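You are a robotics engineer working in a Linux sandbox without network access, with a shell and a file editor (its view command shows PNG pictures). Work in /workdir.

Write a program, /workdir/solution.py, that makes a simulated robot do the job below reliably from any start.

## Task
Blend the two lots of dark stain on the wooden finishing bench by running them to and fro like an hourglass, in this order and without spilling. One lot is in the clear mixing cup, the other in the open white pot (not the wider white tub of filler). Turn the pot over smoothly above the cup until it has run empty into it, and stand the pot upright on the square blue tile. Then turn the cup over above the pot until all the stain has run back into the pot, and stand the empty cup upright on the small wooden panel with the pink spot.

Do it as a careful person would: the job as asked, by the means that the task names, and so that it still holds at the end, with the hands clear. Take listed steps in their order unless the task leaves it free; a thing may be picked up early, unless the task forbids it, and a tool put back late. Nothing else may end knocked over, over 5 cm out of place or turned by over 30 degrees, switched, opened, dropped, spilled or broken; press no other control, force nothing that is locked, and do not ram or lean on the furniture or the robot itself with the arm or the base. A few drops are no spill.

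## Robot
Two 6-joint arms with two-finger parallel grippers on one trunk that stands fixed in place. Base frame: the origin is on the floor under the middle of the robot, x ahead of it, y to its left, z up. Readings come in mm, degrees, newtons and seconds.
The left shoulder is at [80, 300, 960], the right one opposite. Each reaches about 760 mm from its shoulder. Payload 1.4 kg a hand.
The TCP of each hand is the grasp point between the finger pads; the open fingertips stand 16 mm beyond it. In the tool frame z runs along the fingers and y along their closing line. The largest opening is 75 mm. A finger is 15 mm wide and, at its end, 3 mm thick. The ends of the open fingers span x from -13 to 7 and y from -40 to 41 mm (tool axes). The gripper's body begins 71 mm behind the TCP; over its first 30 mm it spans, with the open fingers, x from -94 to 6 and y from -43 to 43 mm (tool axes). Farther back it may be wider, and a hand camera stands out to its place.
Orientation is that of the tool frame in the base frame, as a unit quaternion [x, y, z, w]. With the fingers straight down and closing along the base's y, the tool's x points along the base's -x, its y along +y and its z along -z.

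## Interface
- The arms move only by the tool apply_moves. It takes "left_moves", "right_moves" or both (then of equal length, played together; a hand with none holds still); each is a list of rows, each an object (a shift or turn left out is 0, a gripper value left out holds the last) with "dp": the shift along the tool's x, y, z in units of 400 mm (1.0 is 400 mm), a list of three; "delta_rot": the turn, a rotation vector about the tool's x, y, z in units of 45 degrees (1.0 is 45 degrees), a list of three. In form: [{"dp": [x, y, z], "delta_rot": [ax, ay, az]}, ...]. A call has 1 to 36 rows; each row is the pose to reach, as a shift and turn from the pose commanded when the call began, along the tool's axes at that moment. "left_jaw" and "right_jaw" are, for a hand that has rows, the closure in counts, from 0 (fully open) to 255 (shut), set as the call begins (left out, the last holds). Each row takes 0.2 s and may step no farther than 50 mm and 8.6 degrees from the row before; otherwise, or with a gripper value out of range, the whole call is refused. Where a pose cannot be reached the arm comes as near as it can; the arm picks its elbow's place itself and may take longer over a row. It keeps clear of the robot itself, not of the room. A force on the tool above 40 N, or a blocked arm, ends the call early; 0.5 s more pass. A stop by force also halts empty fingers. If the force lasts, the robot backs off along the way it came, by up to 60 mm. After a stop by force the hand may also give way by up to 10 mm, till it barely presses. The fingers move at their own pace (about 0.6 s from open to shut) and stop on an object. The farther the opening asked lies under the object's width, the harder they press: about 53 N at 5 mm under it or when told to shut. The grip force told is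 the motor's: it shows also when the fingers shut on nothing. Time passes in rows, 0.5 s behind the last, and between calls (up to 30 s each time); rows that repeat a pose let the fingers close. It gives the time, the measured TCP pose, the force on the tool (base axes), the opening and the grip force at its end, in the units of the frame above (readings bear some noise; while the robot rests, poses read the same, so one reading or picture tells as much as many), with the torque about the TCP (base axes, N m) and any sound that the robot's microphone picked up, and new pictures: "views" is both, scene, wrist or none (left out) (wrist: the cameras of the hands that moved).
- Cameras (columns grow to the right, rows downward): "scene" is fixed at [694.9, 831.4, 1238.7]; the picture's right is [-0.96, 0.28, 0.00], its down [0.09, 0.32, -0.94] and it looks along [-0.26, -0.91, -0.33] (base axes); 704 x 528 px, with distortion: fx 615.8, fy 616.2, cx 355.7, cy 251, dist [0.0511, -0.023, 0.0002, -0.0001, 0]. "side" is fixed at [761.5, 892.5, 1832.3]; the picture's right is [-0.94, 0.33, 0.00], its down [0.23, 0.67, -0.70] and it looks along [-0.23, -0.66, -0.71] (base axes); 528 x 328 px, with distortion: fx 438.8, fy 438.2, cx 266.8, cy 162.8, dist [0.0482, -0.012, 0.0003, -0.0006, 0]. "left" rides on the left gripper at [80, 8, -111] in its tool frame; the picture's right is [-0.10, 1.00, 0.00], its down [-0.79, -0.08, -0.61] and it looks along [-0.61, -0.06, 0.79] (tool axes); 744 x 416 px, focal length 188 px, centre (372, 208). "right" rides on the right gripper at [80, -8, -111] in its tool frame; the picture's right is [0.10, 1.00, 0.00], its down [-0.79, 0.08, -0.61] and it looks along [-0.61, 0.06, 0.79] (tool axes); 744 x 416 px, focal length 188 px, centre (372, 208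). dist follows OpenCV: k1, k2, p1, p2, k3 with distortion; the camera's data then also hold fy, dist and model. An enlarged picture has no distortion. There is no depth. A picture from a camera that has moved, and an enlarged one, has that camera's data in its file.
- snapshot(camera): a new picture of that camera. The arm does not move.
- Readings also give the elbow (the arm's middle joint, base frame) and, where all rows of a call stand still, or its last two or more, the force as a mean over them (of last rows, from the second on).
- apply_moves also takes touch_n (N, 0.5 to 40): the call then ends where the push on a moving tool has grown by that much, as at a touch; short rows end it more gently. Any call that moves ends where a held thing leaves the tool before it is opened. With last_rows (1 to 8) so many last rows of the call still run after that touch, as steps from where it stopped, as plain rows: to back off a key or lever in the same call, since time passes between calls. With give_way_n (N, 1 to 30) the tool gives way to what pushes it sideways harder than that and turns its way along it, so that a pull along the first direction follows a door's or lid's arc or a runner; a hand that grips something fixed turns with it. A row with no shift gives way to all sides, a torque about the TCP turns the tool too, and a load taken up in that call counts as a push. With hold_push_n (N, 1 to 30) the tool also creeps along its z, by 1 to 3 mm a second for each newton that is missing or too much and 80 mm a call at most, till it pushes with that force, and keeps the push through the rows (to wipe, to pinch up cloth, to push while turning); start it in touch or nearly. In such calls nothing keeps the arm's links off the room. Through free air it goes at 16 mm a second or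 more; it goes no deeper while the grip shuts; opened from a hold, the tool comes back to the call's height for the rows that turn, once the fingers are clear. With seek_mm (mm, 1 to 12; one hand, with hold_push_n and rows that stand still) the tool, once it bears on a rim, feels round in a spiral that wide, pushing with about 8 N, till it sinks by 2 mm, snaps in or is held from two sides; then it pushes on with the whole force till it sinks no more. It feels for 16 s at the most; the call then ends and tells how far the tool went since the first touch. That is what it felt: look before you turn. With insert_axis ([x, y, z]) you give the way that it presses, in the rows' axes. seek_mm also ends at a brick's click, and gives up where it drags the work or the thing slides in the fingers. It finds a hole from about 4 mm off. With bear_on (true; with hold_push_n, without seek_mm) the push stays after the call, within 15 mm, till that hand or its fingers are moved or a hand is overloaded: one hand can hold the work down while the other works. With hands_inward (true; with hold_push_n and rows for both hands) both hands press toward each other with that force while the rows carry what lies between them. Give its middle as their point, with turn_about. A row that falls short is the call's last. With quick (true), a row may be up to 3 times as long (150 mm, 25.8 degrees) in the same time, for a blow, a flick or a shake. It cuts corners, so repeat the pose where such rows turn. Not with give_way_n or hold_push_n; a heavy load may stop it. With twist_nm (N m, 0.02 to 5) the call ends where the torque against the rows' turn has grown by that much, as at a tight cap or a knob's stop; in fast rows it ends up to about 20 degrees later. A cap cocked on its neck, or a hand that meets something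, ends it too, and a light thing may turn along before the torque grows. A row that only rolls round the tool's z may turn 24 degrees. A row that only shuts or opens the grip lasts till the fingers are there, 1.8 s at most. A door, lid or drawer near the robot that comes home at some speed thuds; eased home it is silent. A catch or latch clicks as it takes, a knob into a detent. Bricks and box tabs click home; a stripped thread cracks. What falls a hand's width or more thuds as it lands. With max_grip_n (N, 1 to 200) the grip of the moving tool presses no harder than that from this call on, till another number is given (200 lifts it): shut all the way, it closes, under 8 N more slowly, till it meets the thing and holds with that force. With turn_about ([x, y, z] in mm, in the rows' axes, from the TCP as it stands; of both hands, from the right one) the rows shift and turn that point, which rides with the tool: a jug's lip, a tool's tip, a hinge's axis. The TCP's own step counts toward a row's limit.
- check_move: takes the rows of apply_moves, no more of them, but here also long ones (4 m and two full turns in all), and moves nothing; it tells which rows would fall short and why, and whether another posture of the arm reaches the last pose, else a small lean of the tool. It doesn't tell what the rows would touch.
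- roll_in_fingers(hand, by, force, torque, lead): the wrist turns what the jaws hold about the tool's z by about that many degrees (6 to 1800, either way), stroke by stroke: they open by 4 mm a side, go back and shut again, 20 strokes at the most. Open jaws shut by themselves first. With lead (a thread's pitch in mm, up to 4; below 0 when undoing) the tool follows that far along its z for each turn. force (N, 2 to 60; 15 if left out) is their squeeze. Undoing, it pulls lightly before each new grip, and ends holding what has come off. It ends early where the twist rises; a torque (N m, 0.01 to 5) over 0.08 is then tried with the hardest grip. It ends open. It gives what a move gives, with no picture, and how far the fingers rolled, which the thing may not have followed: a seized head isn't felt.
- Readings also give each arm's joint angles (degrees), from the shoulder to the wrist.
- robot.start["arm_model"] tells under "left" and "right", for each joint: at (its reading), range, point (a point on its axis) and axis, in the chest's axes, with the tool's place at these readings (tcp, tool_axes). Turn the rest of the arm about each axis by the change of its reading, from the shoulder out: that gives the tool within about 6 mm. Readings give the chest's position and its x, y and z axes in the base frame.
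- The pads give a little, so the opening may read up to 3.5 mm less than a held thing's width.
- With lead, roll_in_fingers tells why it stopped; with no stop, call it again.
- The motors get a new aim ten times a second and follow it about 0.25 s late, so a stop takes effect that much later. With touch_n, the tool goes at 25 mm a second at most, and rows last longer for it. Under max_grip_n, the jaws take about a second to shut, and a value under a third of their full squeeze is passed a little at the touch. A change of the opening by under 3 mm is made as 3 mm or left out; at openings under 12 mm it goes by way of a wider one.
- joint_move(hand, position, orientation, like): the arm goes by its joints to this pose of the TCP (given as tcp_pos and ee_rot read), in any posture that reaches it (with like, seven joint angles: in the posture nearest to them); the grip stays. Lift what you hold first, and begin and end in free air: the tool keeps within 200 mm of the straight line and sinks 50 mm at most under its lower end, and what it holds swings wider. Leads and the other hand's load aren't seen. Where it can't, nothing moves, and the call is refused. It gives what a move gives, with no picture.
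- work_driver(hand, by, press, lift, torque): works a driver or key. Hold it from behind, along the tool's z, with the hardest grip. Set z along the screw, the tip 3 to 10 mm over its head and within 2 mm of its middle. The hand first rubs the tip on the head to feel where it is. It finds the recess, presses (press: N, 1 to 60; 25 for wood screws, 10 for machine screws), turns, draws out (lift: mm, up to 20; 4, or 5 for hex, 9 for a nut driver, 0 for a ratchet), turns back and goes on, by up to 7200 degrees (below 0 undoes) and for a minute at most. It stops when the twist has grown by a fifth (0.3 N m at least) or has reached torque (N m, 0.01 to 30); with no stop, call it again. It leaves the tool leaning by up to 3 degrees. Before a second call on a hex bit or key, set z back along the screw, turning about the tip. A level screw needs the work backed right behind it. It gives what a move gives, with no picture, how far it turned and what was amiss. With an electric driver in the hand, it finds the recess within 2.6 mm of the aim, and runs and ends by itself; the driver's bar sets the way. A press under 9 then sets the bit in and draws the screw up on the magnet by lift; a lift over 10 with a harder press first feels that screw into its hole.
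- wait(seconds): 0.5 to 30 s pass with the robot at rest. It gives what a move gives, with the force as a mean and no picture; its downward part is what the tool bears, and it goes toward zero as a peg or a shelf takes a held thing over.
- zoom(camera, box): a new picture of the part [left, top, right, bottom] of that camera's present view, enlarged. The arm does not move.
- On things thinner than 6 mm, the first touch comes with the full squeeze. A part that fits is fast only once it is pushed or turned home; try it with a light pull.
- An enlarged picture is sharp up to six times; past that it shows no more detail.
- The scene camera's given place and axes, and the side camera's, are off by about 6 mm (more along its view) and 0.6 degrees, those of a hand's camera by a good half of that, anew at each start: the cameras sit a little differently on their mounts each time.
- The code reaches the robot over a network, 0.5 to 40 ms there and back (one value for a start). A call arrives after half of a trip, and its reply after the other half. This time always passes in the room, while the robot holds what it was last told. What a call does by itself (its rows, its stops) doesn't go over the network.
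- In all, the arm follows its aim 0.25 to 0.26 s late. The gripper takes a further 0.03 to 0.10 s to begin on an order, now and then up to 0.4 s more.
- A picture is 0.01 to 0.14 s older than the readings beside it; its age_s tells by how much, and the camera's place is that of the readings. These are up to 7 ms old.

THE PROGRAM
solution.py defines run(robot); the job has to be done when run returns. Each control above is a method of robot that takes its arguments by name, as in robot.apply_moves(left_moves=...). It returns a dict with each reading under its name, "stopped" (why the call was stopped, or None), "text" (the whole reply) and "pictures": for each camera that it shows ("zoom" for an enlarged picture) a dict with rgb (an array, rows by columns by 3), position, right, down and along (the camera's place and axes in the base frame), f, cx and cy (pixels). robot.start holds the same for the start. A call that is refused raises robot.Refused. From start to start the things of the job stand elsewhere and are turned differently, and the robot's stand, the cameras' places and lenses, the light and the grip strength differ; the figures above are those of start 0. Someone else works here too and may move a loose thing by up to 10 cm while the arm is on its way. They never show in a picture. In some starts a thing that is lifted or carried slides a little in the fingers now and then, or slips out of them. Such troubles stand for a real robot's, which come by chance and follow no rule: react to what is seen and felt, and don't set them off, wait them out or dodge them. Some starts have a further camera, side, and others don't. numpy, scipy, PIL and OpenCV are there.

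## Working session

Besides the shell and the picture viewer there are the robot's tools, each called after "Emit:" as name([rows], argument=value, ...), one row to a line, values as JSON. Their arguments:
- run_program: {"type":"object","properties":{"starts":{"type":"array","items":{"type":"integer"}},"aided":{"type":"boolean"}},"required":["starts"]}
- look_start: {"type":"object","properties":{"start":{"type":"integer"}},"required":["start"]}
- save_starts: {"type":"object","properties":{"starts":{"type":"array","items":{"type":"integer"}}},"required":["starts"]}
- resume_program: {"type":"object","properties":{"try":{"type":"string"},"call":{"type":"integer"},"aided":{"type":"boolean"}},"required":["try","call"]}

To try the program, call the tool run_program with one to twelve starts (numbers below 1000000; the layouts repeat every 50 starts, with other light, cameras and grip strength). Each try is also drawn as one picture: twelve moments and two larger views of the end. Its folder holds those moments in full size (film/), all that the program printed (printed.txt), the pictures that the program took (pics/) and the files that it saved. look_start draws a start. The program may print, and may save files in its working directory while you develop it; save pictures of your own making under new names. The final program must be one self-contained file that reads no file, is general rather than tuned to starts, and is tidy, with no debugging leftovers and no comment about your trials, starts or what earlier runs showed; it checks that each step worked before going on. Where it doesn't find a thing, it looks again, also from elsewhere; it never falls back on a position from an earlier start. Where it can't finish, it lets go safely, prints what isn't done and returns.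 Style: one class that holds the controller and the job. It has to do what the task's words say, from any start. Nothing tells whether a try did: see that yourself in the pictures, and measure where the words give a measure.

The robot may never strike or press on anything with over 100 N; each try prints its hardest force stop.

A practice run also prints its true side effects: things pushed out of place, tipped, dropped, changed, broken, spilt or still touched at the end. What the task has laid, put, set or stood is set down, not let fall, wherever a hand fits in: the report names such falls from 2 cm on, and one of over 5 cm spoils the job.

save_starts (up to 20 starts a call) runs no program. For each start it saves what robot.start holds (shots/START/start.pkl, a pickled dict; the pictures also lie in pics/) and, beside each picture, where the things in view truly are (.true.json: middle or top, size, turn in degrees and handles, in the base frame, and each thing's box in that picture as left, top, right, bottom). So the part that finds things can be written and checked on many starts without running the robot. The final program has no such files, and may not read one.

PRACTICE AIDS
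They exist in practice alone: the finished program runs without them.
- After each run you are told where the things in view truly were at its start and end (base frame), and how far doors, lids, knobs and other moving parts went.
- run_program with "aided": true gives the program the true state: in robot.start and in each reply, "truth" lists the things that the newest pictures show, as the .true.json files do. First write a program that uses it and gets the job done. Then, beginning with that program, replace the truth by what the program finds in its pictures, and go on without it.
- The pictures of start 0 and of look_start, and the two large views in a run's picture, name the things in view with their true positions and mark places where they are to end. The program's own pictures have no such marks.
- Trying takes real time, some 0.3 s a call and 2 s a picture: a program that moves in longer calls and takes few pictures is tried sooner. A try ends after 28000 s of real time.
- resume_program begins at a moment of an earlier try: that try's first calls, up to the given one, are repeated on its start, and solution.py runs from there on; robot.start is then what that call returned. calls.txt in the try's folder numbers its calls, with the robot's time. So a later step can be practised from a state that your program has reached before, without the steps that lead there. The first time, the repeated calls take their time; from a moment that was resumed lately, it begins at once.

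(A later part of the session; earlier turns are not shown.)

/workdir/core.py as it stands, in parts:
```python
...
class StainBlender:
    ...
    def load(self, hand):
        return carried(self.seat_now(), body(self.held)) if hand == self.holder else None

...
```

Emit:
run_program(starts=[0,1,2,4,5,6,7,8,10,11,12,13], aided=true)

```text
start 0: the program ran to its end; ended at 239 s after 214 calls; force stops 0; side effects: none; picture: runs/011_start0/film.png
truly, at the start (base frame, mm): stain pot middle [540.0, -26.0, 900.0], turned -125.0 degrees; mixing cup middle [542.0, 119.0, 895.0], turned 115.0 degrees; wall tile middle [586.0, -201.0, 853.0], turned -155.0 degrees; filled panel middle [561.0, 290.0, 859.0], turned -90.0 degrees; spray can middle [560.0, -330.0, 933.0], turned 90.0 degrees; filler tub middle [521.0, 450.0, 900.0], turned -90.0 degrees; spray can button middle [560.0, -330.0, 1027.0], slid to -0.0 (shut 0.0, open 4.0); painted slat middle [681.0, 410.0, 860.0], turned -90.0 degrees; wax tin middle [741.0, 190.0, 864.0], turned -90.0 degrees; sanding drawer middle [644.0, -140.0, 663.0], slid to 0.0 (shut 0.0, open 360.0); painted slat middle [771.0, 410.0, 860.0], turned -90.0 degrees; primer dish middle [761.0, -110.0, 873.0], turned -180.0 degrees; oil dish middle [761.0, 50.0, 873.0], turned -180.0 degrees; paint brush middle [840.0, -290.0, 858.0], turned 0.0 degrees
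truly, at the end (base frame, mm): stain pot middle [589.0, -200.0, 907.0], turned -131.0 degrees; mixing cup middle [564.0, 291.0, 913.0], turned 124.0 degrees; wall tile middle [586.0, -201.0, 853.0], turned -155.0 degrees; filled panel middle [561.0, 290.0, 859.0], turned -90.0 degrees; spray can button middle [560.0, -330.0, 1027.0], slid to -0.0 (shut 0.0, open 4.0); spray can middle [560.0, -330.0, 933.0], turned 90.0 degrees; filler tub middle [521.0, 450.0, 900.0], turned -90.0 degrees; painted slat middle [681.0, 410.0, 860.0], turned -90.0 degrees; wax tin middle [741.0, 190.0, 864.0], turned -90.0 degrees
truly, parts that move: spray can button slides from 0 (shut) to 4 (open) mm: -0 at the start, -0 to -0 on the way, -0 at the end; sanding drawer slides from 0 (shut) to 360 (open) mm: 0 at the start, 0 to 0 on the way, 0 at the end; hood fan switch turns from 0 (shut) to 50 (open) degrees: -0 at the start, -0 to -0 on the way, -0 at the end; mixer speed dial turns from 0 (shut) to 160 (open) degrees: 0 at the start, 0 to 0 on the way, 0 at the end

start 1: the program ran to its end; ended at 126 s after 111 calls; force stops 0; side effects: measuring cup is still touched; picture: runs/011_start1/film.png
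truly, at the start (base frame, mm): stain pot middle [644.0, -42.0, 900.0], turned 118.0 degrees; mixing cup middle [590.0, 121.0, 895.0], turned 24.0 degrees; wall tile middle [617.0, -198.0, 853.0], turned 2.0 degrees; filled panel middle [557.0, 255.0, 859.0], turned 173.0 degrees; spray can middle [560.0, -330.0, 933.0], turned 90.0 degrees; filler tub middle [560.0, 415.0, 900.0], turned -90.0 degrees; spray can button middle [560.0, -330.0, 1027.0], slid to -0.0 (shut 0.0, open 4.0); painted slat middle [720.0, 375.0, 860.0], turned -90.0 degrees; sanding drawer middle [644.0, -140.0, 663.0], slid to 0.0 (shut 0.0, open 360.0); mixer speed dial middle [660.0, 605.0, 905.0], turned to 0.0 degrees (shut 0.0, open 160.0); wax tin middle [780.0, 155.0, 864.0], turned -90.0 degrees; painted slat middle [810.0, 375.0, 860.0], turned -90.0 degrees; primer dish middle [800.0, -145.0, 873.0], turned -180.0 degrees
truly, at the end (base frame, mm): stain pot middle [621.0, -197.0, 907.0], turned 108.0 degrees; mixing cup middle [570.0, 111.0, 954.0], turned 17.0 degrees; wall tile middle [617.0, -198.0, 853.0], turned 2.0 degrees; filled panel middle [557.0, 255.0, 859.0], turned 173.0 degrees; wax tin middle [780.0, 155.0, 864.0], turned -90.0 degrees; oil dish middle [800.0, 15.0, 873.0], turned -180.0 degrees; filler tub middle [560.0, 415.0, 900.0], turned -90.0 degrees; primer dish middle [800.0, -145.0, 873.0], turned -180.0 degrees; painted slat middle [720.0, 375.0, 860.0], turned -90.0 degrees; oil pad middle [920.0, 75.0, 887.0], turned -90.0 degrees; wax pad middle [920.0, 175.0, 887.0], turned -90.0 degrees; sanding drawer middle [644.0, -140.0, 663.0], slid to 0.0 (shut 0.0, open 360.0); painted slat middle [810.0, 375.0, 860.0], turned -90.0 degrees; spray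 can button middle [560.0, -330.0, 1027.0], slid to -0.0 (shut 0.0, open 4.0); spray can middle [560.0, -330.0, 933.0], turned 90.0 degrees
truly, parts that move: spray can button slides from 0 (shut) to 4 (open) mm: -0 at the start, -0 to -0 on the way, -0 at the end; sanding drawer slides from 0 (shut) to 360 (open) mm: 0 at the start, 0 to 0 on the way, 0 at the end; mixer speed dial turns from 0 (shut) to 160 (open) degrees: 0 at the start, 0 to 0 on the way, 0 at the end; hood fan switch turns from 0 (shut) to 50 (open) degrees: -0 at the start, -0 to -0 on the way, -0 at the end
Traceback (most recent call last):
RuntimeError: there is no clear way for the right hand

start 2: the program ran to its end; ended at 79 s after 80 calls; force stops 0; side effects: none; picture: runs/011_start2/film.png
truly, at the start (base frame, mm): stain pot middle [714.0, 69.0, 900.0], turned 85.0 degrees; mixing cup middle [599.0, 169.0, 895.0], turned -99.0 degrees; wall tile middle [565.0, -100.0, 853.0], turned -9.0 degrees; filled panel middle [650.0, 325.0, 859.0], turned -90.0 degrees; spray can middle [610.0, -330.0, 933.0], turned 90.0 degrees; spray can button middle [610.0, -330.0, 1027.0], slid to -0.0 (shut 0.0, open 4.0); filler tub middle [610.0, 485.0, 900.0], turned -90.0 degrees; painted slat middle [770.0, 445.0, 860.0], turned -90.0 degrees; sanding drawer middle [694.0, -140.0, 663.0], slid to 0.0 (shut 0.0, open 360.0); mixer speed dial middle [710.0, 605.0, 905.0], turned to 0.0 degrees (shut 0.0, open 160.0); wax tin middle [830.0, 225.0, 864.0], turned -90.0 degrees
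truly, at the end (base frame, mm): stain pot middle [769.0, 142.0, 900.0], turned -130.0 degrees; mixing cup middle [581.0, 37.0, 895.0], turned -95.0 degrees; wall tile middle [565.0, -100.0, 853.0], turned -9.0 degrees; filled panel middle [650.0, 325.0, 859.0], turned -90.0 degrees; oil dish middle [851.0, 84.0, 873.0], turned 180.0 degrees; wax tin middle [832.0, 228.0, 864.0], turned -91.0 degrees; spray can button middle [610.0, -330.0, 1027.0], slid to -0.0 (shut 0.0, open 4.0); primer dish middle [850.0, -75.0, 873.0], turned -180.0 degrees; spray can middle [610.0, -330.0, 933.0], turned 90.0 degrees; oil pad middle [970.0, 145.0, 887.0], turned -90.0 degrees; wax pad middle [970.0, 245.0, 887.0], turned -90.0 degrees; painted slat middle [770.0, 445.0, 860.0], turned -90.0 degrees; painted slat middle [860.0, 445.0, 860.0], turned -90.0 degrees; stirring stick middle [1000.0, -115.0, 854.0], turned 0.0 degrees; filler tub middle [610.0, 485.0, 900.0], turned -90.0 degrees; sanding drawer middle [694.0, -140.0, 663.0], slid to 0.0 (shut 0.0, open 360.0)
truly, parts that move: spray can button slides from 0 (shut) to 4 (open) mm: -0 at the start, -0 to -0 on the way, -0 at the end; sanding drawer slides from 0 (shut) to 360 (open) mm: 0 at the start, 0 to 0 on the way, 0 at the end; mixer speed dial turns from 0 (shut) to 160 (open) degrees: 0 at the start, 0 to 0 on the way, 0 at the end; hood fan switch turns from 0 (shut) to 50 (open) degrees: -0 at the start, -0 to -0 on the way, -0 at the end
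  call 80 apply_moves STOPPED stopped in row 9 (left hand): the held thing left the tool; the commanded pose is now the measured one | clock: 78.9 lef
Interrupted: stopped in row 9 (left hand): the held thing left the tool; the commanded pose is now the measured one
Traceback (most recent call last):
InterruptedError: stopped in row 9 (left hand): the held thing left the tool; the commanded pose is now the measured one

During handling of the above exception, another exception occurred:

Traceback (most recent call last):
RuntimeError: stopped in row 9 (left hand): the held thing left the tool; the commanded pose is now the measured one

start 4: the program ran to its end; ended at 235 s after 212 calls; force stops 0; side effects: none; picture: runs/011_start4/film.png
truly, at the start (base frame, mm): stain pot middle [591.0, -4.0, 900.0], turned 144.0 degrees; mixing cup middle [612.0, 133.0, 895.0], turned -88.0 degrees; wall tile middle [627.0, -174.0, 853.0], turned -24.0 degrees; filled panel middle [625.0, 276.0, 859.0], turned -167.0 degrees; spray can middle [560.0, -330.0, 933.0], turned 90.0 degrees; spray can button middle [560.0, -330.0, 1027.0], slid to -0.0 (shut 0.0, open 4.0); filler tub middle [611.0, 450.0, 900.0], turned -90.0 degrees; sanding drawer middle [644.0, -140.0, 663.0], slid to 0.0 (shut 0.0, open 360.0); painted slat middle [771.0, 410.0, 860.0], turned -90.0 degrees; mixer speed dial middle [660.0, 605.0, 905.0], turned to 0.0 degrees (shut 0.0, open 160.0); wax tin middle [831.0, 190.0, 864.0], turned -90.0 degrees; paint brush middle [840.0, -290.0, 858.0], turned 0.0 degrees
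truly, at the end (base frame, mm): stain pot middle [632.0, -174.0, 907.0], turned 132.0 degrees; mixing cup middle [631.0, 286.0, 913.0], turned -77.0 degrees; wall tile middle [627.0, -174.0, 853.0], turned -24.0 degrees; filled panel middle [625.0, 276.0, 859.0], turned -167.0 degrees; spray can button middle [560.0, -330.0, 1027.0], slid to -0.0 (shut 0.0, open 4.0); spray can middle [560.0, -330.0, 933.0], turned 90.0 degrees; hood fan switch middle [525.0, -480.0, 1378.0], turned to -0.0 degrees (shut 0.0, open 50.0); filler tub middle [611.0, 450.0, 900.0], turned -90.0 degrees
truly, parts that move: spray can button slides from 0 (shut) to 4 (open) mm: -0 at the start, -0 to -0 on the way, -0 at the end; sanding drawer slides from 0 (shut) to 360 (open) mm: 0 at the start, 0 to 0 on the way, 0 at the end; mixer speed dial turns from 0 (shut) to 160 (open) degrees: 0 at the start, 0 to 0 on the way, 0 at the end; hood fan switch turns from 0 (shut) to 50 (open) degrees: -0 at the start, -0 to -0 on the way, -0 at the end

start 5: the program ran to its end; ended at 89 s after 89 calls; force stops 0; side effects: none; picture: runs/011_start5/film.png
truly, at the start (base frame, mm): stain pot middle [585.0, -34.0, 900.0], turned 170.0 degrees; mixing cup middle [655.0, 146.0, 895.0], turned -177.0 degrees; wall tile middle [615.0, -219.0, 853.0], turned -115.0 degrees; filled panel middle [644.0, 290.0, 859.0], turned -90.0 degrees; spray can middle [560.0, -330.0, 933.0], turned 90.0 degrees; spray can button middle [560.0, -330.0, 1027.0], slid to -0.0 (shut 0.0, open 4.0); filler tub middle [604.0, 450.0, 900.0], turned -90.0 degrees; sanding drawer middle [644.0, -140.0, 663.0], slid to 0.0 (shut 0.0, open 360.0); painted slat middle [764.0, 410.0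, 860.0], turned -90.0 degrees; mixer speed dial middle [660.0, 605.0, 905.0], turned to 0.0 degrees (shut 0.0, open 160.0); wax tin middle [824.0, 190.0, 864.0], turned -90.0 degrees; paint brush middle [840.0, -290.0, 858.0], turned 0.0 degrees
truly, at the end (base frame, mm): stain pot middle [572.0, -14.0, 908.0], turned 108.0 degrees; mixing cup middle [564.0, 103.0, 895.0], turned 176.0 degrees; wall tile middle [615.0, -219.0, 853.0], turned -115.0 degrees; filled panel middle [644.0, 290.0, 859.0], turned -90.0 degrees; spray can button middle [560.0, -330.0, 1027.0], slid to -0.0 (shut 0.0, open 4.0); spray can middle [560.0, -330.0, 933.0], turned 90.0 degrees; oil dish middle [844.0, 50.0, 873.0], turned -180.0 degrees; primer dish middle [844.0, -110.0, 873.0], turned -180.0 degrees; filler tub middle [604.0, 450.0, 900.0], turned -90.0 degrees; wax tin middle [824.0, 190.0, 864.0], turned -90.0 degrees; sanding drawer middle [644.0, -140.0, 663.0], slid to 0.0 (shut 0.0, open 360.0); paint brush middle [840.0, -290.0, 858.0], turned 0.0 degrees
truly, parts that move: spray can button slides from 0 (shut) to 4 (open) mm: -0 at the start, -0 to -0 on the way, -0 at the end; sanding drawer slides from 0 (shut) to 360 (open) mm: 0 at the start, 0 to 0 on the way, 0 at the end; mixer speed dial turns from 0 (shut) to 160 (open) degrees: 0 at the start, 0 to 0 on the way, 0 at the end; hood fan switch turns from 0 (shut) to 50 (open) degrees: -0 at the start, -0 to -0 on the way, -0 at the end
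  call 89 apply_moves STOPPED stopped in row 9 (right hand): the held thing left the tool; the commanded pose is now the measured one | clock: 89.4 le
Interrupted: stopped in row 9 (right hand): the held thing left the tool; the commanded pose is now the measured one
Traceback (most recent call last):
InterruptedError: stopped in row 9 (right hand): the held thing left the tool; the commanded pose is now the measured one

During handling of the above exception, another exception occurred:

Traceback (most recent call last):
RuntimeError: stopped in row 9 (right hand): the held thing left the tool; the commanded pose is now the measured one

start 6: the program ran to its end; ended at 249 s after 221 calls; force stops 0; side effects: none; picture: runs/011_start6/film.png
truly, at the start (base frame, mm): stain pot middle [579.0, -90.0, 900.0], turned 141.0 degrees; mixing cup middle [530.0, 102.0, 895.0], turned -180.0 degrees; wall tile middle [565.0, -246.0, 853.0], turned 159.0 degrees; filled panel middle [555.0, 262.0, 859.0], turned 95.0 degrees; spray can middle [560.0, -380.0, 933.0], turned 90.0 degrees; filler tub middle [560.0, 427.0, 900.0], turned -90.0 degrees; spray can button middle [560.0, -380.0, 1027.0], slid to -0.0 (shut 0.0, open 4.0); painted slat middle [720.0, 387.0, 860.0], turned -90.0 degrees; sanding drawer middle [644.0, -190.0, 663.0], slid to 0.0 (shut 0.0, open 360.0); mixer speed dial middle [660.0, 555.0, 905.0], turned to 0.0 degrees (shut 0.0, open 160.0); wax tin middle [780.0, 167.0, 864.0], turned -90.0 degrees; painted slat middle [810.0, 387.0, 860.0], turned -90.0 degrees; primer dish middle [800.0, -133.0, 873.0], turned -180.0 degrees
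truly, at the end (base frame, mm): stain pot middle [568.0, -247.0, 907.0], turned 124.0 degrees; mixing cup middle [558.0, 261.0, 913.0], turned 176.0 degrees; wall tile middle [565.0, -246.0, 853.0], turned 159.0 degrees; filled panel middle [555.0, 262.0, 859.0], turned 95.0 degrees; spray can button middle [560.0, -380.0, 1027.0], slid to -0.0 (shut 0.0, open 4.0); spray can middle [560.0, -380.0, 933.0], turned 90.0 degrees; filler tub middle [560.0, 427.0, 900.0], turned -90.0 degrees; painted slat middle [720.0, 387.0, 860.0], turned -90.0 degrees; mixer speed dial middle [660.0, 555.0, 905.0], turned to 0.0 degrees (shut 0.0, open 160.0)
truly, parts that move: spray can button slides from 0 (shut) to 4 (open) mm: -0 at the start, -0 to -0 on the way, -0 at the end; sanding drawer slides from 0 (shut) to 360 (open) mm: 0 at the start, 0 to 0 on the way, 0 at the end; mixer speed dial turns from 0 (shut) to 160 (open) degrees: 0 at the start, 0 to 0 on the way, 0 at the end; hood fan switch turns from 0 (shut) to 50 (open) degrees: -0 at the start, -0 to -0 on the way, -0 at the end

start 7: the program ran to its end; ended at 278 s after 259 calls; force stops 0; side effects: none; picture: runs/011_start7/film.png
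truly, at the start (base frame, mm): stain pot middle [521.0, -29.0, 900.0], turned -170.0 degrees; mixing cup middle [615.0, 108.0, 895.0], turned 177.0 degrees; wall tile middle [518.0, -213.0, 853.0], turned 10.0 degrees; filled panel middle [520.0, 284.0, 859.0], turned 82.0 degrees; spray can middle [560.0, -330.0, 933.0], turned 90.0 degrees; filler tub middle [515.0, 450.0, 900.0], turned -90.0 degrees; spray can button middle [560.0, -330.0, 1027.0], slid to -0.0 (shut 0.0, open 4.0); painted slat middle [675.0, 410.0, 860.0], turned -90.0 degrees; wax tin middle [735.0, 190.0, 864.0], turned -90.0 degrees; sanding drawer middle [644.0, -140.0, 663.0], slid to 0.0 (shut 0.0, open 360.0); painted slat middle [765.0, 410.0, 860.0], turned -90.0 degrees; primer dish middle [755.0, -110.0, 873.0], turned -180.0 degrees; oil dish middle [755.0, 50.0, 873.0], turned -180.0 degrees; paint brush middle [840.0, -290.0, 858.0], turned 0.0 degrees
truly, at the end (base frame, mm): stain pot middle [522.0, -211.0, 907.0], turned -164.0 degrees; mixing cup middle [523.0, 285.0, 913.0], turned -142.0 degrees; wall tile middle [518.0, -213.0, 853.0], turned 10.0 degrees; filled panel middle [520.0, 284.0, 859.0], turned 82.0 degrees; spray can button middle [560.0, -330.0, 1027.0], slid to -0.0 (shut 0.0, open 4.0); spray can middle [560.0, -330.0, 933.0], turned 90.0 degrees; filler tub middle [515.0, 450.0, 900.0], turned -90.0 degrees; painted slat middle [675.0, 410.0, 860.0], turned -90.0 degrees; wax tin middle [735.0, 190.0, 864.0], turned -90.0 degrees
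truly, parts that move: spray can button slides from 0 (shut) to 4 (open) mm: -0 at the start, -0 to -0 on the way, -0 at the end; sanding drawer slides from 0 (shut) to 360 (open) mm: 0 at the start, 0 to 0 on the way, 0 at the end; hood fan switch turns from 0 (shut) to 50 (open) degrees: -0 at the start, -0 to -0 on the way, -0 at the end; mixer speed dial turns from 0 (shut) to 160 (open) degrees: 0 at the start, 0 to 0 on the way, 0 at the end

start 8: the program ran to its end; ended at 252 s after 218 calls; force stops 0; side effects: none; picture: runs/011_start8/film.png
truly, at the start (base frame, mm): stain pot middle [659.0, 12.0, 900.0], turned 87.0 degrees; mixing cup middle [553.0, 131.0, 895.0], turned 110.0 degrees; wall tile middle [593.0, -137.0, 853.0], turned 89.0 degrees; filled panel middle [568.0, 296.0, 859.0], turned 165.0 degrees; spray can middle [560.0, -280.0, 933.0], turned 90.0 degrees; spray can button middle [560.0, -280.0, 1027.0], slid to -0.0 (shut 0.0, open 4.0); filler tub middle [560.0, 465.0, 900.0], turned -90.0 degrees; painted slat middle [720.0, 425.0, 860.0], turned -90.0 degrees; sanding drawer middle [644.0, -90.0, 663.0], slid to 0.0 (shut 0.0, open 360.0); wax tin middle [780.0, 205.0, 864.0], turned -90.0 degrees; painted slat middle [810.0, 425.0, 860.0], turned -90.0 degrees; mixer speed dial middle [660.0, 655.0, 905.0], turned to 0.0 degrees (shut 0.0, open 160.0)
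truly, at the end (base frame, mm): stain pot middle [603.0, -139.0, 907.0], turned 57.0 degrees; mixing cup middle [572.0, 297.0, 913.0], turned 105.0 degrees; wall tile middle [593.0, -137.0, 853.0], turned 89.0 degrees; filled panel middle [568.0, 296.0, 859.0], turned 165.0 degrees; spray can button middle [560.0, -280.0, 1027.0], slid to -0.0 (shut 0.0, open 4.0); spray can middle [560.0, -280.0, 933.0], turned 90.0 degrees; filler tub middle [560.0, 465.0, 900.0], turned -90.0 degrees; painted slat middle [720.0, 425.0, 860.0], turned -90.0 degrees
truly, parts that move: spray can button slides from 0 (shut) to 4 (open) mm: -0 at the start, -0 to -0 on the way, -0 at the end; sanding drawer slides from 0 (shut) to 360 (open) mm: 0 at the start, 0 to 0 on the way, 0 at the end; mixer speed dial turns from 0 (shut) to 160 (open) degrees: 0 at the start, 0 to 0 on the way, 0 at the end; hood fan switch turns from 0 (shut) to 50 (open) degrees: -0 at the start, -0 to -0 on the way, -0 at the end

start 10: the program ran to its end; ended at 293 s after 268 calls; force stops 0; side effects: none; picture: runs/011_start10/film.png
truly, at the start (base frame, mm): stain pot middle [519.0, 63.0, 900.0], turned 149.0 degrees; mixing cup middle [650.0, 180.0, 895.0], turned -94.0 degrees; wall tile middle [522.0, -215.0, 853.0], turned 169.0 degrees; filled panel middle [549.0, 339.0, 859.0], turned -87.0 degrees; spray can middle [560.0, -330.0, 933.0], turned 90.0 degrees; spray can button middle [560.0, -330.0, 1027.0], slid to -0.0 (shut 0.0, open 4.0); filler tub middle [560.0, 511.0, 900.0], turned -90.0 degrees; sanding drawer middle [644.0, -140.0, 663.0], slid to 0.0 (shut 0.0, open 360.0); painted slat middle [720.0, 470.0, 860.0], turned -90.0 degrees;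 wax tin middle [780.0, 251.0, 864.0], turned -90.0 degrees; oil dish middle [800.0, 111.0, 873.0], turned -180.0 degrees; painted slat middle [810.0, 470.0, 860.0], turned -90.0 degrees
truly, at the end (base frame, mm): stain pot middle [524.0, -214.0, 907.0], turned 129.0 degrees; mixing cup middle [552.0, 339.0, 913.0], turned -64.0 degrees; wall tile middle [522.0, -215.0, 853.0], turned 169.0 degrees; filled panel middle [549.0, 339.0, 859.0], turned -87.0 degrees; spray can button middle [560.0, -330.0, 1027.0], slid to -0.0 (shut 0.0, open 4.0); spray can middle [560.0, -330.0, 933.0], turned 90.0 degrees; filler tub middle [560.0, 511.0, 900.0], turned -90.0 degrees
truly, parts that move: spray can button slides from 0 (shut) to 4 (open) mm: -0 at the start, -0 to -0 on the way, -0 at the end; sanding drawer slides from 0 (shut) to 360 (open) mm: 0 at the start, 0 to 0 on the way, 0 at the end; hood fan switch turns from 0 (shut) to 50 (open) degrees: -0 at the start, -0 to -0 on the way, -0 at the end; mixer speed dial turns from 0 (shut) to 160 (open) degrees: 0 at the start, 0 to 0 on the way, 0 at the end

start 11: the program ran to its end; ended at 118 s after 103 calls; force stops 0; side effects: none; picture: runs/011_start11/film.png
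truly, at the start (base frame, mm): stain pot middle [528.0, -39.0, 900.0], turned -23.0 degrees; mixing cup middle [629.0, 112.0, 895.0], turned -53.0 degrees; wall tile middle [664.0, -182.0, 853.0], turned 1.0 degrees; filled panel middle [585.0, 254.0, 859.0], turned -10.0 degrees; spray can middle [560.0, -280.0, 933.0], turned 90.0 degrees; spray can button middle [560.0, -280.0, 1027.0], slid to -0.0 (shut 0.0, open 4.0); filler tub middle [560.0, 453.0, 900.0], turned -90.0 degrees; painted slat middle [720.0, 413.0, 860.0], turned -90.0 degrees; sanding drawer middle [644.0, -90.0, 663.0], slid to 0.0 (shut 0.0, open 360.0); wax tin middle [780.0, 193.0, 864.0], turned -90.0 degrees; painted slat middle [810.0, 413.0, 860.0], turned -90.0 degrees; mixer speed dial middle [660.0, 655.0, 905.0], turned to 0.0 degrees (shut 0.0, open 160.0); primer dish middle [800.0, -107.0, 873.0], turned -180.0 degrees
truly, at the end (base frame, mm): stain pot middle [668.0, -180.0, 907.0], turned -34.0 degrees; mixing cup middle [635.0, 81.0, 895.0], turned -14.0 degrees; wall tile middle [664.0, -182.0, 853.0], turned 1.0 degrees; filled panel middle [585.0, 254.0, 859.0], turned -10.0 degrees; oil dish middle [800.0, 53.0, 873.0], turned -180.0 degrees; wax tin middle [780.0, 193.0, 864.0], turned -90.0 degrees; primer dish middle [800.0, -107.0, 873.0], turned -180.0 degrees; oil pad middle [920.0, 113.0, 887.0], turned -90.0 degrees; wax pad middle [920.0, 213.0, 887.0], turned -90.0 degrees; filler tub middle [560.0, 453.0, 900.0], turned -90.0 degrees; spray can button middle [560.0, -280.0, 1027.0], slid to -0.0 (shut 0.0, open 4.0); spray can middle [560.0, -280.0, 933.0], turned 90.0 degrees; sanding drawer middle [644.0, -90.0, 663.0], slid to 0.0 (shut 0.0, open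 360.0); painted slat middle [720.0, 413.0, 860.0], turned -90.0 degrees; paint brush middle [840.0, -240.0, 858.0], turned 0.0 degrees; stirring stick middle [950.0, -147.0, 854.0], turned 0.0 degrees
truly, parts that move: spray can button slides from 0 (shut) to 4 (open) mm: -0 at the start, -0 to -0 on the way, -0 at the end; sanding drawer slides from 0 (shut) to 360 (open) mm: 0 at the start, 0 to 0 on the way, 0 at the end; mixer speed dial turns from 0 (shut) to 160 (open) degrees: 0 at the start, 0 to 0 on the way, 0 at the end; hood fan switch turns from 0 (shut) to 50 (open) degrees: -0 at the start, -0 to -0 on the way, -0 at the end
  call 103 apply_moves STOPPED stopped in row 8 (right hand): the held thing left the tool; the commanded pose is now the measured one | clock: 118.0 
Interrupted: stopped in row 8 (right hand): the held thing left the tool; the commanded pose is now the measured one
Traceback (most recent call last):
InterruptedError: stopped in row 8 (right hand): the held thing left the tool; the commanded pose is now the measured one

During handling of the above exception, another exception occurred:

Traceback (most recent call last):
RuntimeError: stopped in row 8 (right hand): the held thing left the tool; the commanded pose is now the measured one

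start 12: the program ran to its end; ended at 9 s after 7 calls; force stops 0; side effects: none; picture: runs/011_start12/film.png
truly, at the start (base frame, mm): stain pot middle [613.0, -2.0, 900.0], turned -51.0 degrees; mixing cup middle [680.0, 119.0, 895.0], turned 180.0 degrees; wall tile middle [690.0, -246.0, 853.0], turned 153.0 degrees; filled panel middle [650.0, 259.0, 859.0], turned -90.0 degrees; spray can middle [610.0, -380.0, 933.0], turned 90.0 degrees; filler tub middle [610.0, 419.0, 900.0], turned -90.0 degrees; spray can button middle [610.0, -380.0, 1027.0], slid to -0.0 (shut 0.0, open 4.0); painted slat middle [770.0, 379.0, 860.0], turned -90.0 degrees; sanding drawer middle [694.0, -190.0, 663.0], slid to 0.0 (shut 0.0, open 360.0); mixer speed dial middle [710.0, 555.0, 905.0], turned to 0.0 degrees (shut 0.0, open 160.0)
truly, at the end (base frame, mm): stain pot middle [613.0, -2.0, 900.0], turned -51.0 degrees; mixing cup middle [680.0, 119.0, 895.0], turned 180.0 degrees; wall tile middle [690.0, -246.0, 853.0], turned 153.0 degrees; filled panel middle [650.0, 259.0, 859.0], turned -90.0 degrees; spray can button middle [610.0, -380.0, 1027.0], slid to -0.0 (shut 0.0, open 4.0); spray can middle [610.0, -380.0, 933.0], turned 90.0 degrees; filler tub middle [610.0, 419.0, 900.0], turned -90.0 degrees; hood fan switch middle [575.0, -530.0, 1378.0], turned to -0.0 degrees (shut 0.0, open 50.0)
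truly, parts that move: spray can button slides from 0 (shut) to 4 (open) mm: -0 at the start, -0 to -0 on the way, -0 at the end; sanding drawer slides from 0 (shut) to 360 (open) mm: 0 at the start, 0 to 0 on the way, 0 at the end; mixer speed dial turns from 0 (shut) to 160 (open) degrees: 0 at the start, 0 to 0 on the way, 0 at the end; hood fan switch turns from 0 (shut) to 50 (open) degrees: -0 at the start, -0 to -0 on the way, -0 at the end
Traceback (most recent call last):
RuntimeError: there is no clear way for the left hand

start 13: the program ran to its end; ended at 236 s after 217 calls; force stops 0; side effects: none; picture: runs/011_start13/film.png
truly, at the start (base frame, mm): stain pot middle [620.0, 17.0, 900.0], turned 162.0 degrees; mixing cup middle [542.0, 137.0, 895.0], turned 2.0 degrees; wall tile middle [571.0, -142.0, 853.0], turned -142.0 degrees; filled panel middle [600.0, 275.0, 859.0], turned -90.0 degrees; spray can middle [560.0, -380.0, 933.0], turned 90.0 degrees; filler tub middle [560.0, 435.0, 900.0], turned -90.0 degrees; spray can button middle [560.0, -380.0, 1027.0], slid to -0.0 (shut 0.0, open 4.0); painted slat middle [720.0, 395.0, 860.0], turned -90.0 degrees; sanding drawer middle [644.0, -190.0, 663.0], slid to 0.0 (shut 0.0, open 360.0); mixer speed dial middle [660.0, 555.0, 905.0], turned to 0.0 degrees (shut 0.0, open 160.0); wax tin middle [780.0, 175.0, 864.0], turned -90.0 degrees; painted slat middle [810.0, 395.0, 860.0], turned -90.0 degrees; primer dish middle [800.0, -125.0, 873.0], turned -180.0 degrees
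truly, at the end (base frame, mm): stain pot middle [573.0, -141.0, 907.0], turned 168.0 degrees; mixing cup middle [601.0, 274.0, 913.0], turned -5.0 degrees; wall tile middle [571.0, -142.0, 853.0], turned -142.0 degrees; filled panel middle [600.0, 275.0, 859.0], turned -90.0 degrees; spray can button middle [560.0, -380.0, 1027.0], slid to -0.0 (shut 0.0, open 4.0); spray can middle [560.0, -380.0, 933.0], turned 90.0 degrees; filler tub middle [560.0, 435.0, 900.0], turned -90.0 degrees; mixer speed dial middle [660.0, 555.0, 905.0], turned to 0.0 degrees (shut 0.0, open 160.0); painted slat middle [720.0, 395.0, 860.0], turned -90.0 degrees
truly, parts that move: spray can button slides from 0 (shut) to 4 (open) mm: -0 at the start, -0 to -0 on the way, -0 at the end; sanding drawer slides from 0 (shut) to 360 (open) mm: 0 at the start, 0 to 0 on the way, 0 at the end; mixer speed dial turns from 0 (shut) to 160 (open) degrees: 0 at the start, 0 to 0 on the way, 0 at the end; hood fan switch turns from 0 (shut) to 50 (open) degrees: -0 at the start, -0 to -0 on the way, -0 at the end
```

```bash
cd /workdir; for k in 2 5 11; do echo == $k; grep -v '^  File\|^    ' runs/011_start$k/log.txt | cut -c1-330 | head -n -9 | tail -9; done; echo; for k in 7 10; do grep -v look runs/011_start$k/log.txt | cut -c1-150; done
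```

```text
== 2
[34 36s] SET None [581.9  40.  850. ]
[40 41s] look 6 1.0s pot [3 1] 3/6/8/5 | *cup [2 2 2] t1/0 w5.2 seat[-2 -1 -2 -3 2 3] 5/7/7/0 | tile [1 1] 5/8/3/7 | panel [2 1] 3/2/0/7
[46 46s] look 7 0.9s pot [3 1] 3/4/8/5 | *cup [3 1 1] t0/0 w5.2 seat[-2 -1 -3 -3 2 4] 5/6/6/0 | tile [2 1] 7/8/3/9 | panel [2 1] 0/1/0/7
[50 51s] letgo [583.5  38.2 851. ]
[58 58s] look 8 1.0s pot [4 1] 6/4/8/8 | cup [4 0] 7/6/7/3 | tile [2 1] 9/8/3/0 | panel [3 1] 7/3/0/7
[58 58s] PICK left pot side 1 slant 20 at [717.5  70.  850. ]
[64 62s] look 9 1.0s pot [3 1] 7/3/8/3 | cup [3 0] 6/6/7/1 | tile [2 1] 8/8/3/5 | panel [2 1] 4/3/0/7
[70 67s] look 10 1.0s pot [4 1] 4/4/6/1 | cup [3 1] 1/7/7/3 | tile [2 1] 0/8/3/9 | panel [2 1] 0/3/0/8
[79 75s] look 11 0.9s *pot [3 0 -2] t4/4 w8.0 seat[0 -4 0 -2 2 0] 5/2/4/2 | cup [4 2] 0/7/3/3 | tile [1 1] 0/8/3/9 | panel [2 1] 0/3/0/7
== 5
[39 42s] SET None [563.3 100.  850. ]
[45 47s] look 6 1.0s pot [2 -2] 5/6/4/3 | *cup [2 -2 1] t1/0 w8.4 seat[3 -1 -1 0 0 -2] 6/7/5/6 | tile [0 -4] 3/7/3/0 | panel [3 -2] 10/0/10/7
[51 51s] look 7 1.0s pot [2 -2] 4/6/3/3 | *cup [2 -2 1] t2/2 w7.3 seat[2 -3 -2 -1 0 -1] 5/7/5/5 | tile [0 -3] 2/7/3/0 | panel [3 -3] 10/0/10/7
[58 60s] letgo [568.   99.6 851.8]
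[66 66s] look 8 1.0s pot [2 -2] 8/6/5/4 | cup [3 -2] 7/7/7/4 | tile [1 -3] 5/7/3/0 | panel [3 -2] 10/0/10/7
[66 66s] PICK right pot side 1 slant 26 at [586.9 -36.  850. ]
[73 74s] look 9 1.0s pot [1 -4] 7/8/6/3 | cup [2 -4] 7/8/7/4 | tile [1 -4] 5/2/3/5 | panel [2 -4] 8/0/10/8
[79 78s] look 10 1.0s pot [1 -4] 5/4/5/3 | cup [1 -4] 6/8/7/4 | tile [1 -4] 4/0/3/4 | panel [2 -4] 7/0/10/8
[88 86s] look 11 0.9s *pot [1 -5 -2] t1/1 w8.0 seat[-1 0 0 0 -1 1] 4/6/3/2 | cup [1 -4] 6/7/7/4 | tile [1 -4] 2/0/3/3 | panel [2 -4] 8/0/10/8
== 11
[56 69s] SET tile None
[62 77s] look 9 0.9s *pot [0 -1 -3] t2/2 w3.8 seat[-4 -11 -3  0 -1  7] 2/5/4/5 | cup [0 -1] 8/7/6/6 | tile [1 1] 8/0/5/5 | panel [0 -1] 9/0/4/4
[69 82s] look 10 1.0s *pot [0 0 -3] t0/0 w3.8 seat[-4 -11 -3  0 -1  7] 4/6/4/6 | cup [0 -1] 7/7/6/5 | tile [1 0] 5/1/3/4 | panel [0 0] 9/0/4/4
[73 88s] letgo [ 668.2 -181.9  854.7]
[81 94s] look 11 0.9s pot [0 -1] 6/9/6/8 | cup [1 -1] 8/8/6/6 | tile [1 -1] 4/6/3/3 | panel [0 -1] 9/8/4/4
[81 94s] PICK right cup side -1 slant 15 at [637.6 103.8 850. ]
[87 102s] look 12 0.9s pot [0 -1] 5/8/5/8 | cup [1 -1] 8/7/6/6 | tile [0 -1] 4/3/3/4 | panel [0 -1] 9/7/4/4
[93 106s] look 13 1.0s pot [0 -1] 3/0/3/7 | cup [1 -1] 8/3/6/5 | tile [0 -1] 3/0/2/4 | panel [0 -1] 9/10/4/4
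[102 114s] look 14 1.0s pot [0 -1] 2/0/3/7 | *cup [0 -1 2] t0/1 w8.7 seat[-1 0 0 -2 -2 -1] 7/6/6/6 | tile [1 0] 3/0/3/4 | panel [0 0] 9/-1/4/4

[7 9s] PICK right pot side 1 slant 15 at [517.1 -27.3 850. ]
[33 34s] POUR cup (np.float64(0.91), np.float64(115.0), (40.064883728029756, -12, np.float64(50.0)))
[56 70s] SET tile None
[72 89s] letgo [ 514.  -213.1  854.3]
[80 96s] PICK right pot side 1 slant 32 at [ 531.6 -210.6  857. ]
[106 116s] SET tile None
[122 129s] letgo [ 512.2 -212.7  854.7]
[130 136s] PICK right cup side 1 slant 26 at [607.3 106.1 850. ]
[156 158s] POUR pot (np.float64(0.9279999999999999), np.float64(118.0), (-13.711665809453908, -12, np.float64(0.0)))
[179 198s] SET None [497.1   0.  850. ]
[198 219s] letgo [499.    1.7 850.1]
[206 225s] PICK left cup side -1 slant 32 at [498.7   0.7 850. ]
[233 250s] SET panel None
[250 268s] letgo [519.  281.1 870. ]
[7 9s] PICK left cup side -1 slant 32 at [646.6 181.3 850. ]
[33 36s] SET None [507. -60. 850.]
[52 60s] letgo [509.6 -61.  852.5]
[60 66s] PICK right pot side 1 slant 32 at [521.2  66.5 850. ]
[87 92s] POUR cup (np.float64(0.7685705141718069), np.float64(121.0), (47.35933687299119, -27, np.float64(0.0)))
[108 124s] SET tile None
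[128 144s] letgo [ 528.2 -213.   854.1]
[136 150s] PICK right cup side 1 slant 20 at [512.4 -63.  850. ]
[162 171s] POUR pot (np.float64(0.91), np.float64(115.0), (-14.382567828687614, -12, np.float64(0.0)))
[186 209s] SET None [531.5   0.  850. ]
[204 229s] letgo [534.7   2.9 849.4]
[212 236s] PICK left cup side 1 slant 32 at [535.6   3.5 850. ]
[243 265s] SET panel None
[259 283s] letgo [555.4 339.5 869. ]
```

View /workdir/runs/011_start2/film.png

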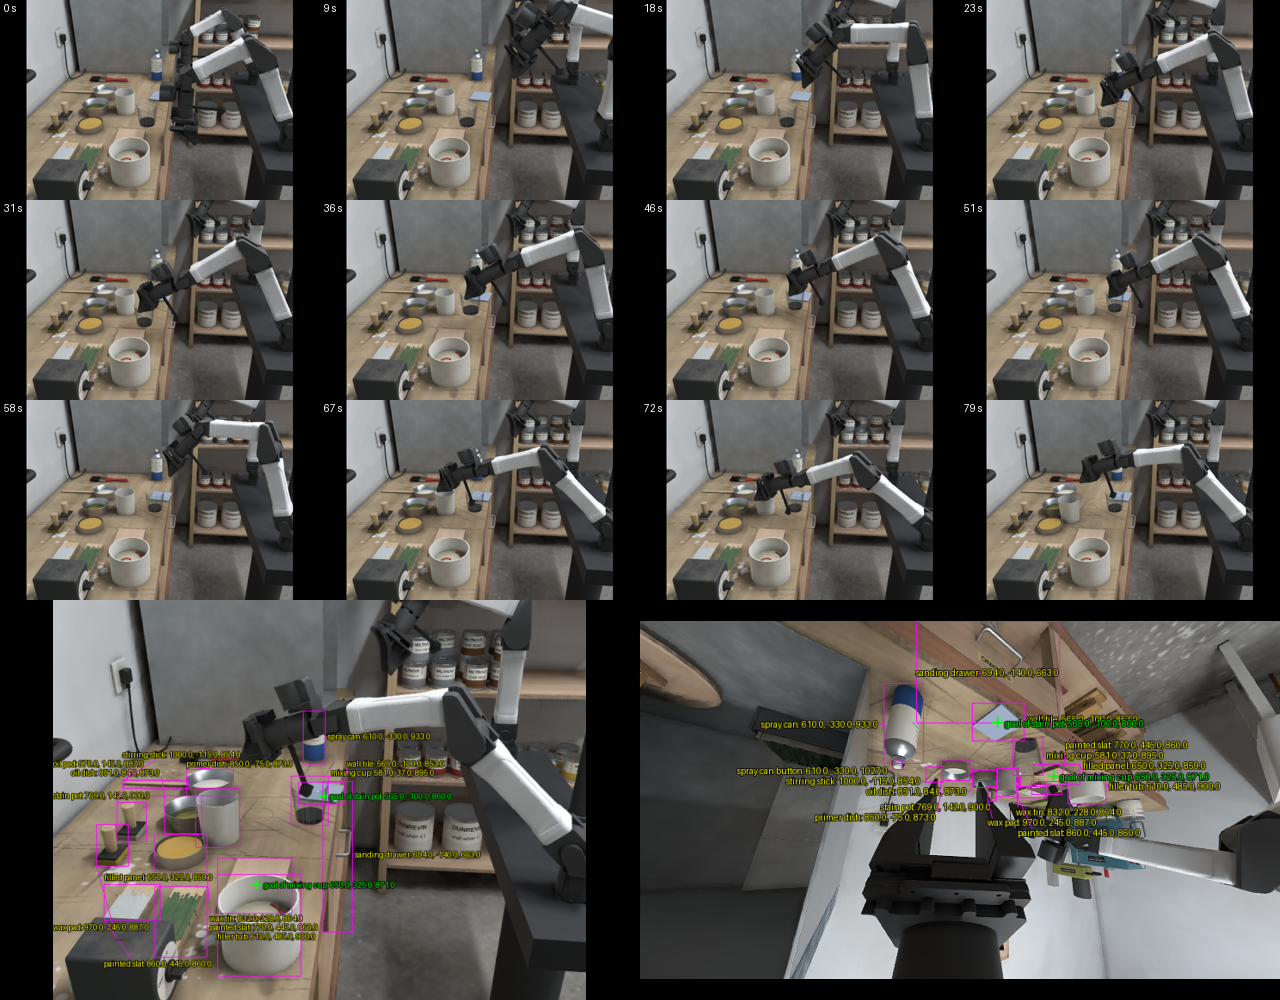

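```bash
cd /workdir; python3 - <<'E'
import pickle,numpy as np
np.set_printoptions(precision=1,suppress=True,linewidth=190)
for k,h in ((2,'left'),(5,'right'),(11,'right')):
    L=pickle.load(open(f'runs/011_start{k}/calls.pkl','rb'))
    print('==',k)
    for n,name,a,r in L[-5:]:
        print(n,name,len(a.get(h+'_moves',[])),r['clock'],np.array(r[h+'_tcp_pos']),r[h+'_width'],r[h+'_grasp_force'],r[h+'_force'],r['stopped'])
    print(L[-1][3]['text'][-900:])
    print([k for k in L[-1][3]])
E
tail -5 runs/011_start2/calls.txt | cut -c1-300; ls runs/011_start2 runs/011_start2/film
```

```text
== 2
72 apply_moves 7 71.4 [733.7 111.2 945.6] 37.2 0.0 [-7.8, 2.6, -0.7] None
73 apply_moves 2 72.4 [733.  110.1 941.4] 37.2 0.1 [0.2, 0.3, 1.7] None
74 apply_moves 5 74.1 [735.2 108.6 945.2] 8.0 56.7 [-1.7, 1.0, 0.7] None
75 wait 0 75.1 [735.2 108.6 945.2] 8.0 55.8 [-2.3, 0.8, 1.3] None
80 apply_moves 10 78.9 [ 713.3  112.  1019.2] 0.0 41.9 [2.0, -0.4, -0.2] stopped in row 9 (left hand): the held thing left the tool; the commanded pose is now the measured one
clock: 78.9
left_tcp_pos: [713.3, 112.0, 1019.2]
left_ee_rot: [0.088, 0.82, -0.099, 0.557]
left_force: [2.0, -0.4, -0.2]
left_ft_torque: [-0.01, 0.04, 0.0]
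left_width: 0.0
left_grasp_force: 41.9
left_joint angles: [15.7, 49.1, 0.0, 51.6, 10.4, 89.5, 3.8]
left_elbow: [271.0, 241.0, 1133.0]
right_tcp_pos: [402.4, -299.3, 1136.5]
right_ee_rot: [-0.229, 0.914, 0.076, 0.325]
right_force: [-0.8, -0.5, 0.5]
right_ft_torque: [0.01, 0.04, 0.02]
right_width: 37.0
right_grasp_force: 0.1
right_joint angles: [-6.3, 0.9, 0.0, 71.7, 73.4, 69.8, -28.1]
right_elbow: [83.9, -303.1, 1223.8]
left joints allow a turn about the tool's z of: [120.0, -110.0]
chest position: [-0.0, -0.2, 960.1]
chest axes: [[1.0, 0.0, 0.0], [0.0, 1.0, 0.0], [0.0, 0.0, 1.0]]
stopped in row 9 (left hand): the held thing left the tool; the commanded pose is now the measured one
['stopped', 'text', 'clock', 'left_tcp_pos', 'left_ee_rot', 'left_force', 'left_ft_torque', 'left_width', 'left_grasp_force', 'left_joint angles', 'left_elbow', 'right_tcp_pos', 'right_ee_rot', 'right_force', 'right_ft_torque', 'right_width', 'right_grasp_force', 'right_joint angles', 'right_elbow', "left joints allow a turn about the tool's z of", 'chest position', 'chest axes', 'stopped in row 9 (left hand)']
== 5
81 apply_moves 2 81.1 [ 553.2   -1.3 1000. ] 37.1 0.0 [0.3, -0.4, -1.2] None
82 apply_moves 7 83.1 [560.8   6.1 962.8] 37.1 0.0 [0.7, -0.4, 1.7] None
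83 apply_moves 5 84.8 [560.7   5.7 961.8] 8.0 58.9 [-3.1, -2.8, 0.8] None
84 wait 0 85.8 [560.8   5.7 961.8] 8.0 59.0 [-3.1, -1.3, 0.2] None
89 apply_moves 10 89.4 [ 545.8   -7.4 1039.4] 0.0 44.9 [-0.4, -0.5, 0.1] stopped in row 9 (right hand): the held thing left the tool; the commanded pose is now the measured one
clock: 89.4
left_tcp_pos: [398.7, 297.7, 1130.2]
left_ee_rot: [0.226, 0.917, -0.1, 0.314]
left_force: [0.1, 0.3, -0.3]
left_ft_torque: [0.02, 0.0, 0.02]
left_width: 37.1
left_grasp_force: 0.0
left_joint angles: [-7.3, 1.4, 0.0, 72.2, 74.6, 67.1, -28.3]
left_elbow: [86.0, 302.9, 1224.1]
right_tcp_pos: [545.8, -7.4, 1039.4]
right_ee_rot: [-0.344, 0.74, 0.172, 0.552]
right_force: [-0.4, -0.5, 0.1]
right_ft_torque: [0.02, 0.0, 0.01]
right_width: 0.0
right_grasp_force: 44.9
right_joint angles: [28.2, 19.8, 0.0, 94.9, -4.7, 76.8, -12.4]
right_elbow: [156.1, -247.9, 1208.0]
right joints allow a turn about the tool's z of: [130.0, -100.0]
chest position: [0.1, 0.2, 960.1]
chest axes: [[1.0, 0.0, 0.0], [0.0, 1.0, 0.0], [0.0, 0.0, 1.0]]
stopped in row 9 (right hand): the held thing left the tool; the commanded pose is now the measured one
['stopped', 'text', 'clock', 'left_tcp_pos', 'left_ee_rot', 'left_force', 'left_ft_torque', 'left_width', 'left_grasp_force', 'left_joint angles', 'left_elbow', 'right_tcp_pos', 'right_ee_rot', 'right_force', 'right_ft_torque', 'right_width', 'right_grasp_force', 'right_joint angles', 'right_elbow', "right joints allow a turn about the tool's z of", 'chest position', 'chest axes', 'stopped in row 9 (right hand)']
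== 11
95 apply_moves 7 110.5 [664.   73.1 941.4] 36.8 0.1 [-3.3, -2.7, 1.7] None
96 apply_moves 2 111.4 [664.8  71.5 939.9] 36.8 0.2 [-8.0, -3.4, 1.4] None
97 apply_moves 5 113.3 [665.6  72.5 942.4] 8.7 51.8 [-6.6, -4.2, 0.4] None
98 wait 0 114.3 [665.6  72.5 942.4] 8.7 52.1 [-5.9, -3.9, 0.6] None
103 apply_moves 9 118.0 [ 648.7   66.8 1010.6] 0.0 39.8 [-0.4, -1.2, 0.0] stopped in row 8 (right hand): the held thing left the tool; the commanded pose is now the measured one
clock: 118.0
left_tcp_pos: [401.6, 301.2, 1136.2]
left_ee_rot: [0.229, 0.914, -0.075, 0.326]
left_force: [-0.7, 0.4, 0.6]
left_ft_torque: [-0.02, 0.01, -0.01]
left_width: 37.1
left_grasp_force: 0.1
left_joint angles: [-6.7, 0.6, 0.0, 72.0, 73.4, 69.5, -28.5]
left_elbow: [83.0, 303.2, 1224.1]
right_tcp_pos: [648.7, 66.8, 1010.6]
right_ee_rot: [-0.168, 0.753, 0.196, 0.605]
right_force: [-0.4, -1.2, 0.0]
right_ft_torque: [-0.01, 0.01, 0.0]
right_width: 0.0
right_grasp_force: 39.8
right_joint angles: [31.9, 48.1, 0.0, 63.9, -11.0, 91.4, 5.6]
right_elbow: [244.0, -185.2, 1135.7]
right joints allow a turn about the tool's z of: [110.0, -120.0]
chest position: [0.0, 0.0, 959.9]
chest axes: [[1.0, 0.0, 0.0], [0.0, 1.0, 0.0], [0.0, 0.0, 1.0]]
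stopped in row 8 (right hand): the held thing left the tool; the commanded pose is now the measured one
['stopped', 'text', 'clock', 'left_tcp_pos', 'left_ee_rot', 'left_force', 'left_ft_torque', 'left_width', 'left_grasp_force', 'left_joint angles', 'left_elbow', 'right_tcp_pos', 'right_ee_rot', 'right_force', 'right_ft_torque', 'right_width', 'right_grasp_force', 'right_joint angles', 'right_elbow', "right joints allow a turn about the tool's z of", 'chest position', 'chest axes', 'stopped in row 8 (right hand)']
76 75.2 s snapshot
77 75.2 s snapshot
78 75.2 s snapshot
79 75.3 s snapshot
80 78.9 s apply_moves
runs/011_start2:
calls.pkl
calls.txt
film
film.png
log.txt
look01.jpg
look01.pkl
look02.jpg
look02.pkl
look03.jpg
look03.pkl
look04.jpg
look04.pkl
look05.jpg
look05.pkl
look06.jpg
look06.pkl
look07.jpg
look07.pkl
look08.jpg
look08.pkl
look09.jpg
look09.pkl
look10.jpg
look10.pkl
look11.jpg
look11.pkl
pics
printed.txt
solution.py

runs/011_start2/film:
00_0s.png
01_9s.png
02_18s.png
03_23s.png
04_31s.png
05_36s.png
06_46s.png
07_51s.png
08_58s.png
09_67s.png
10_72s.png
11_79s.png
```

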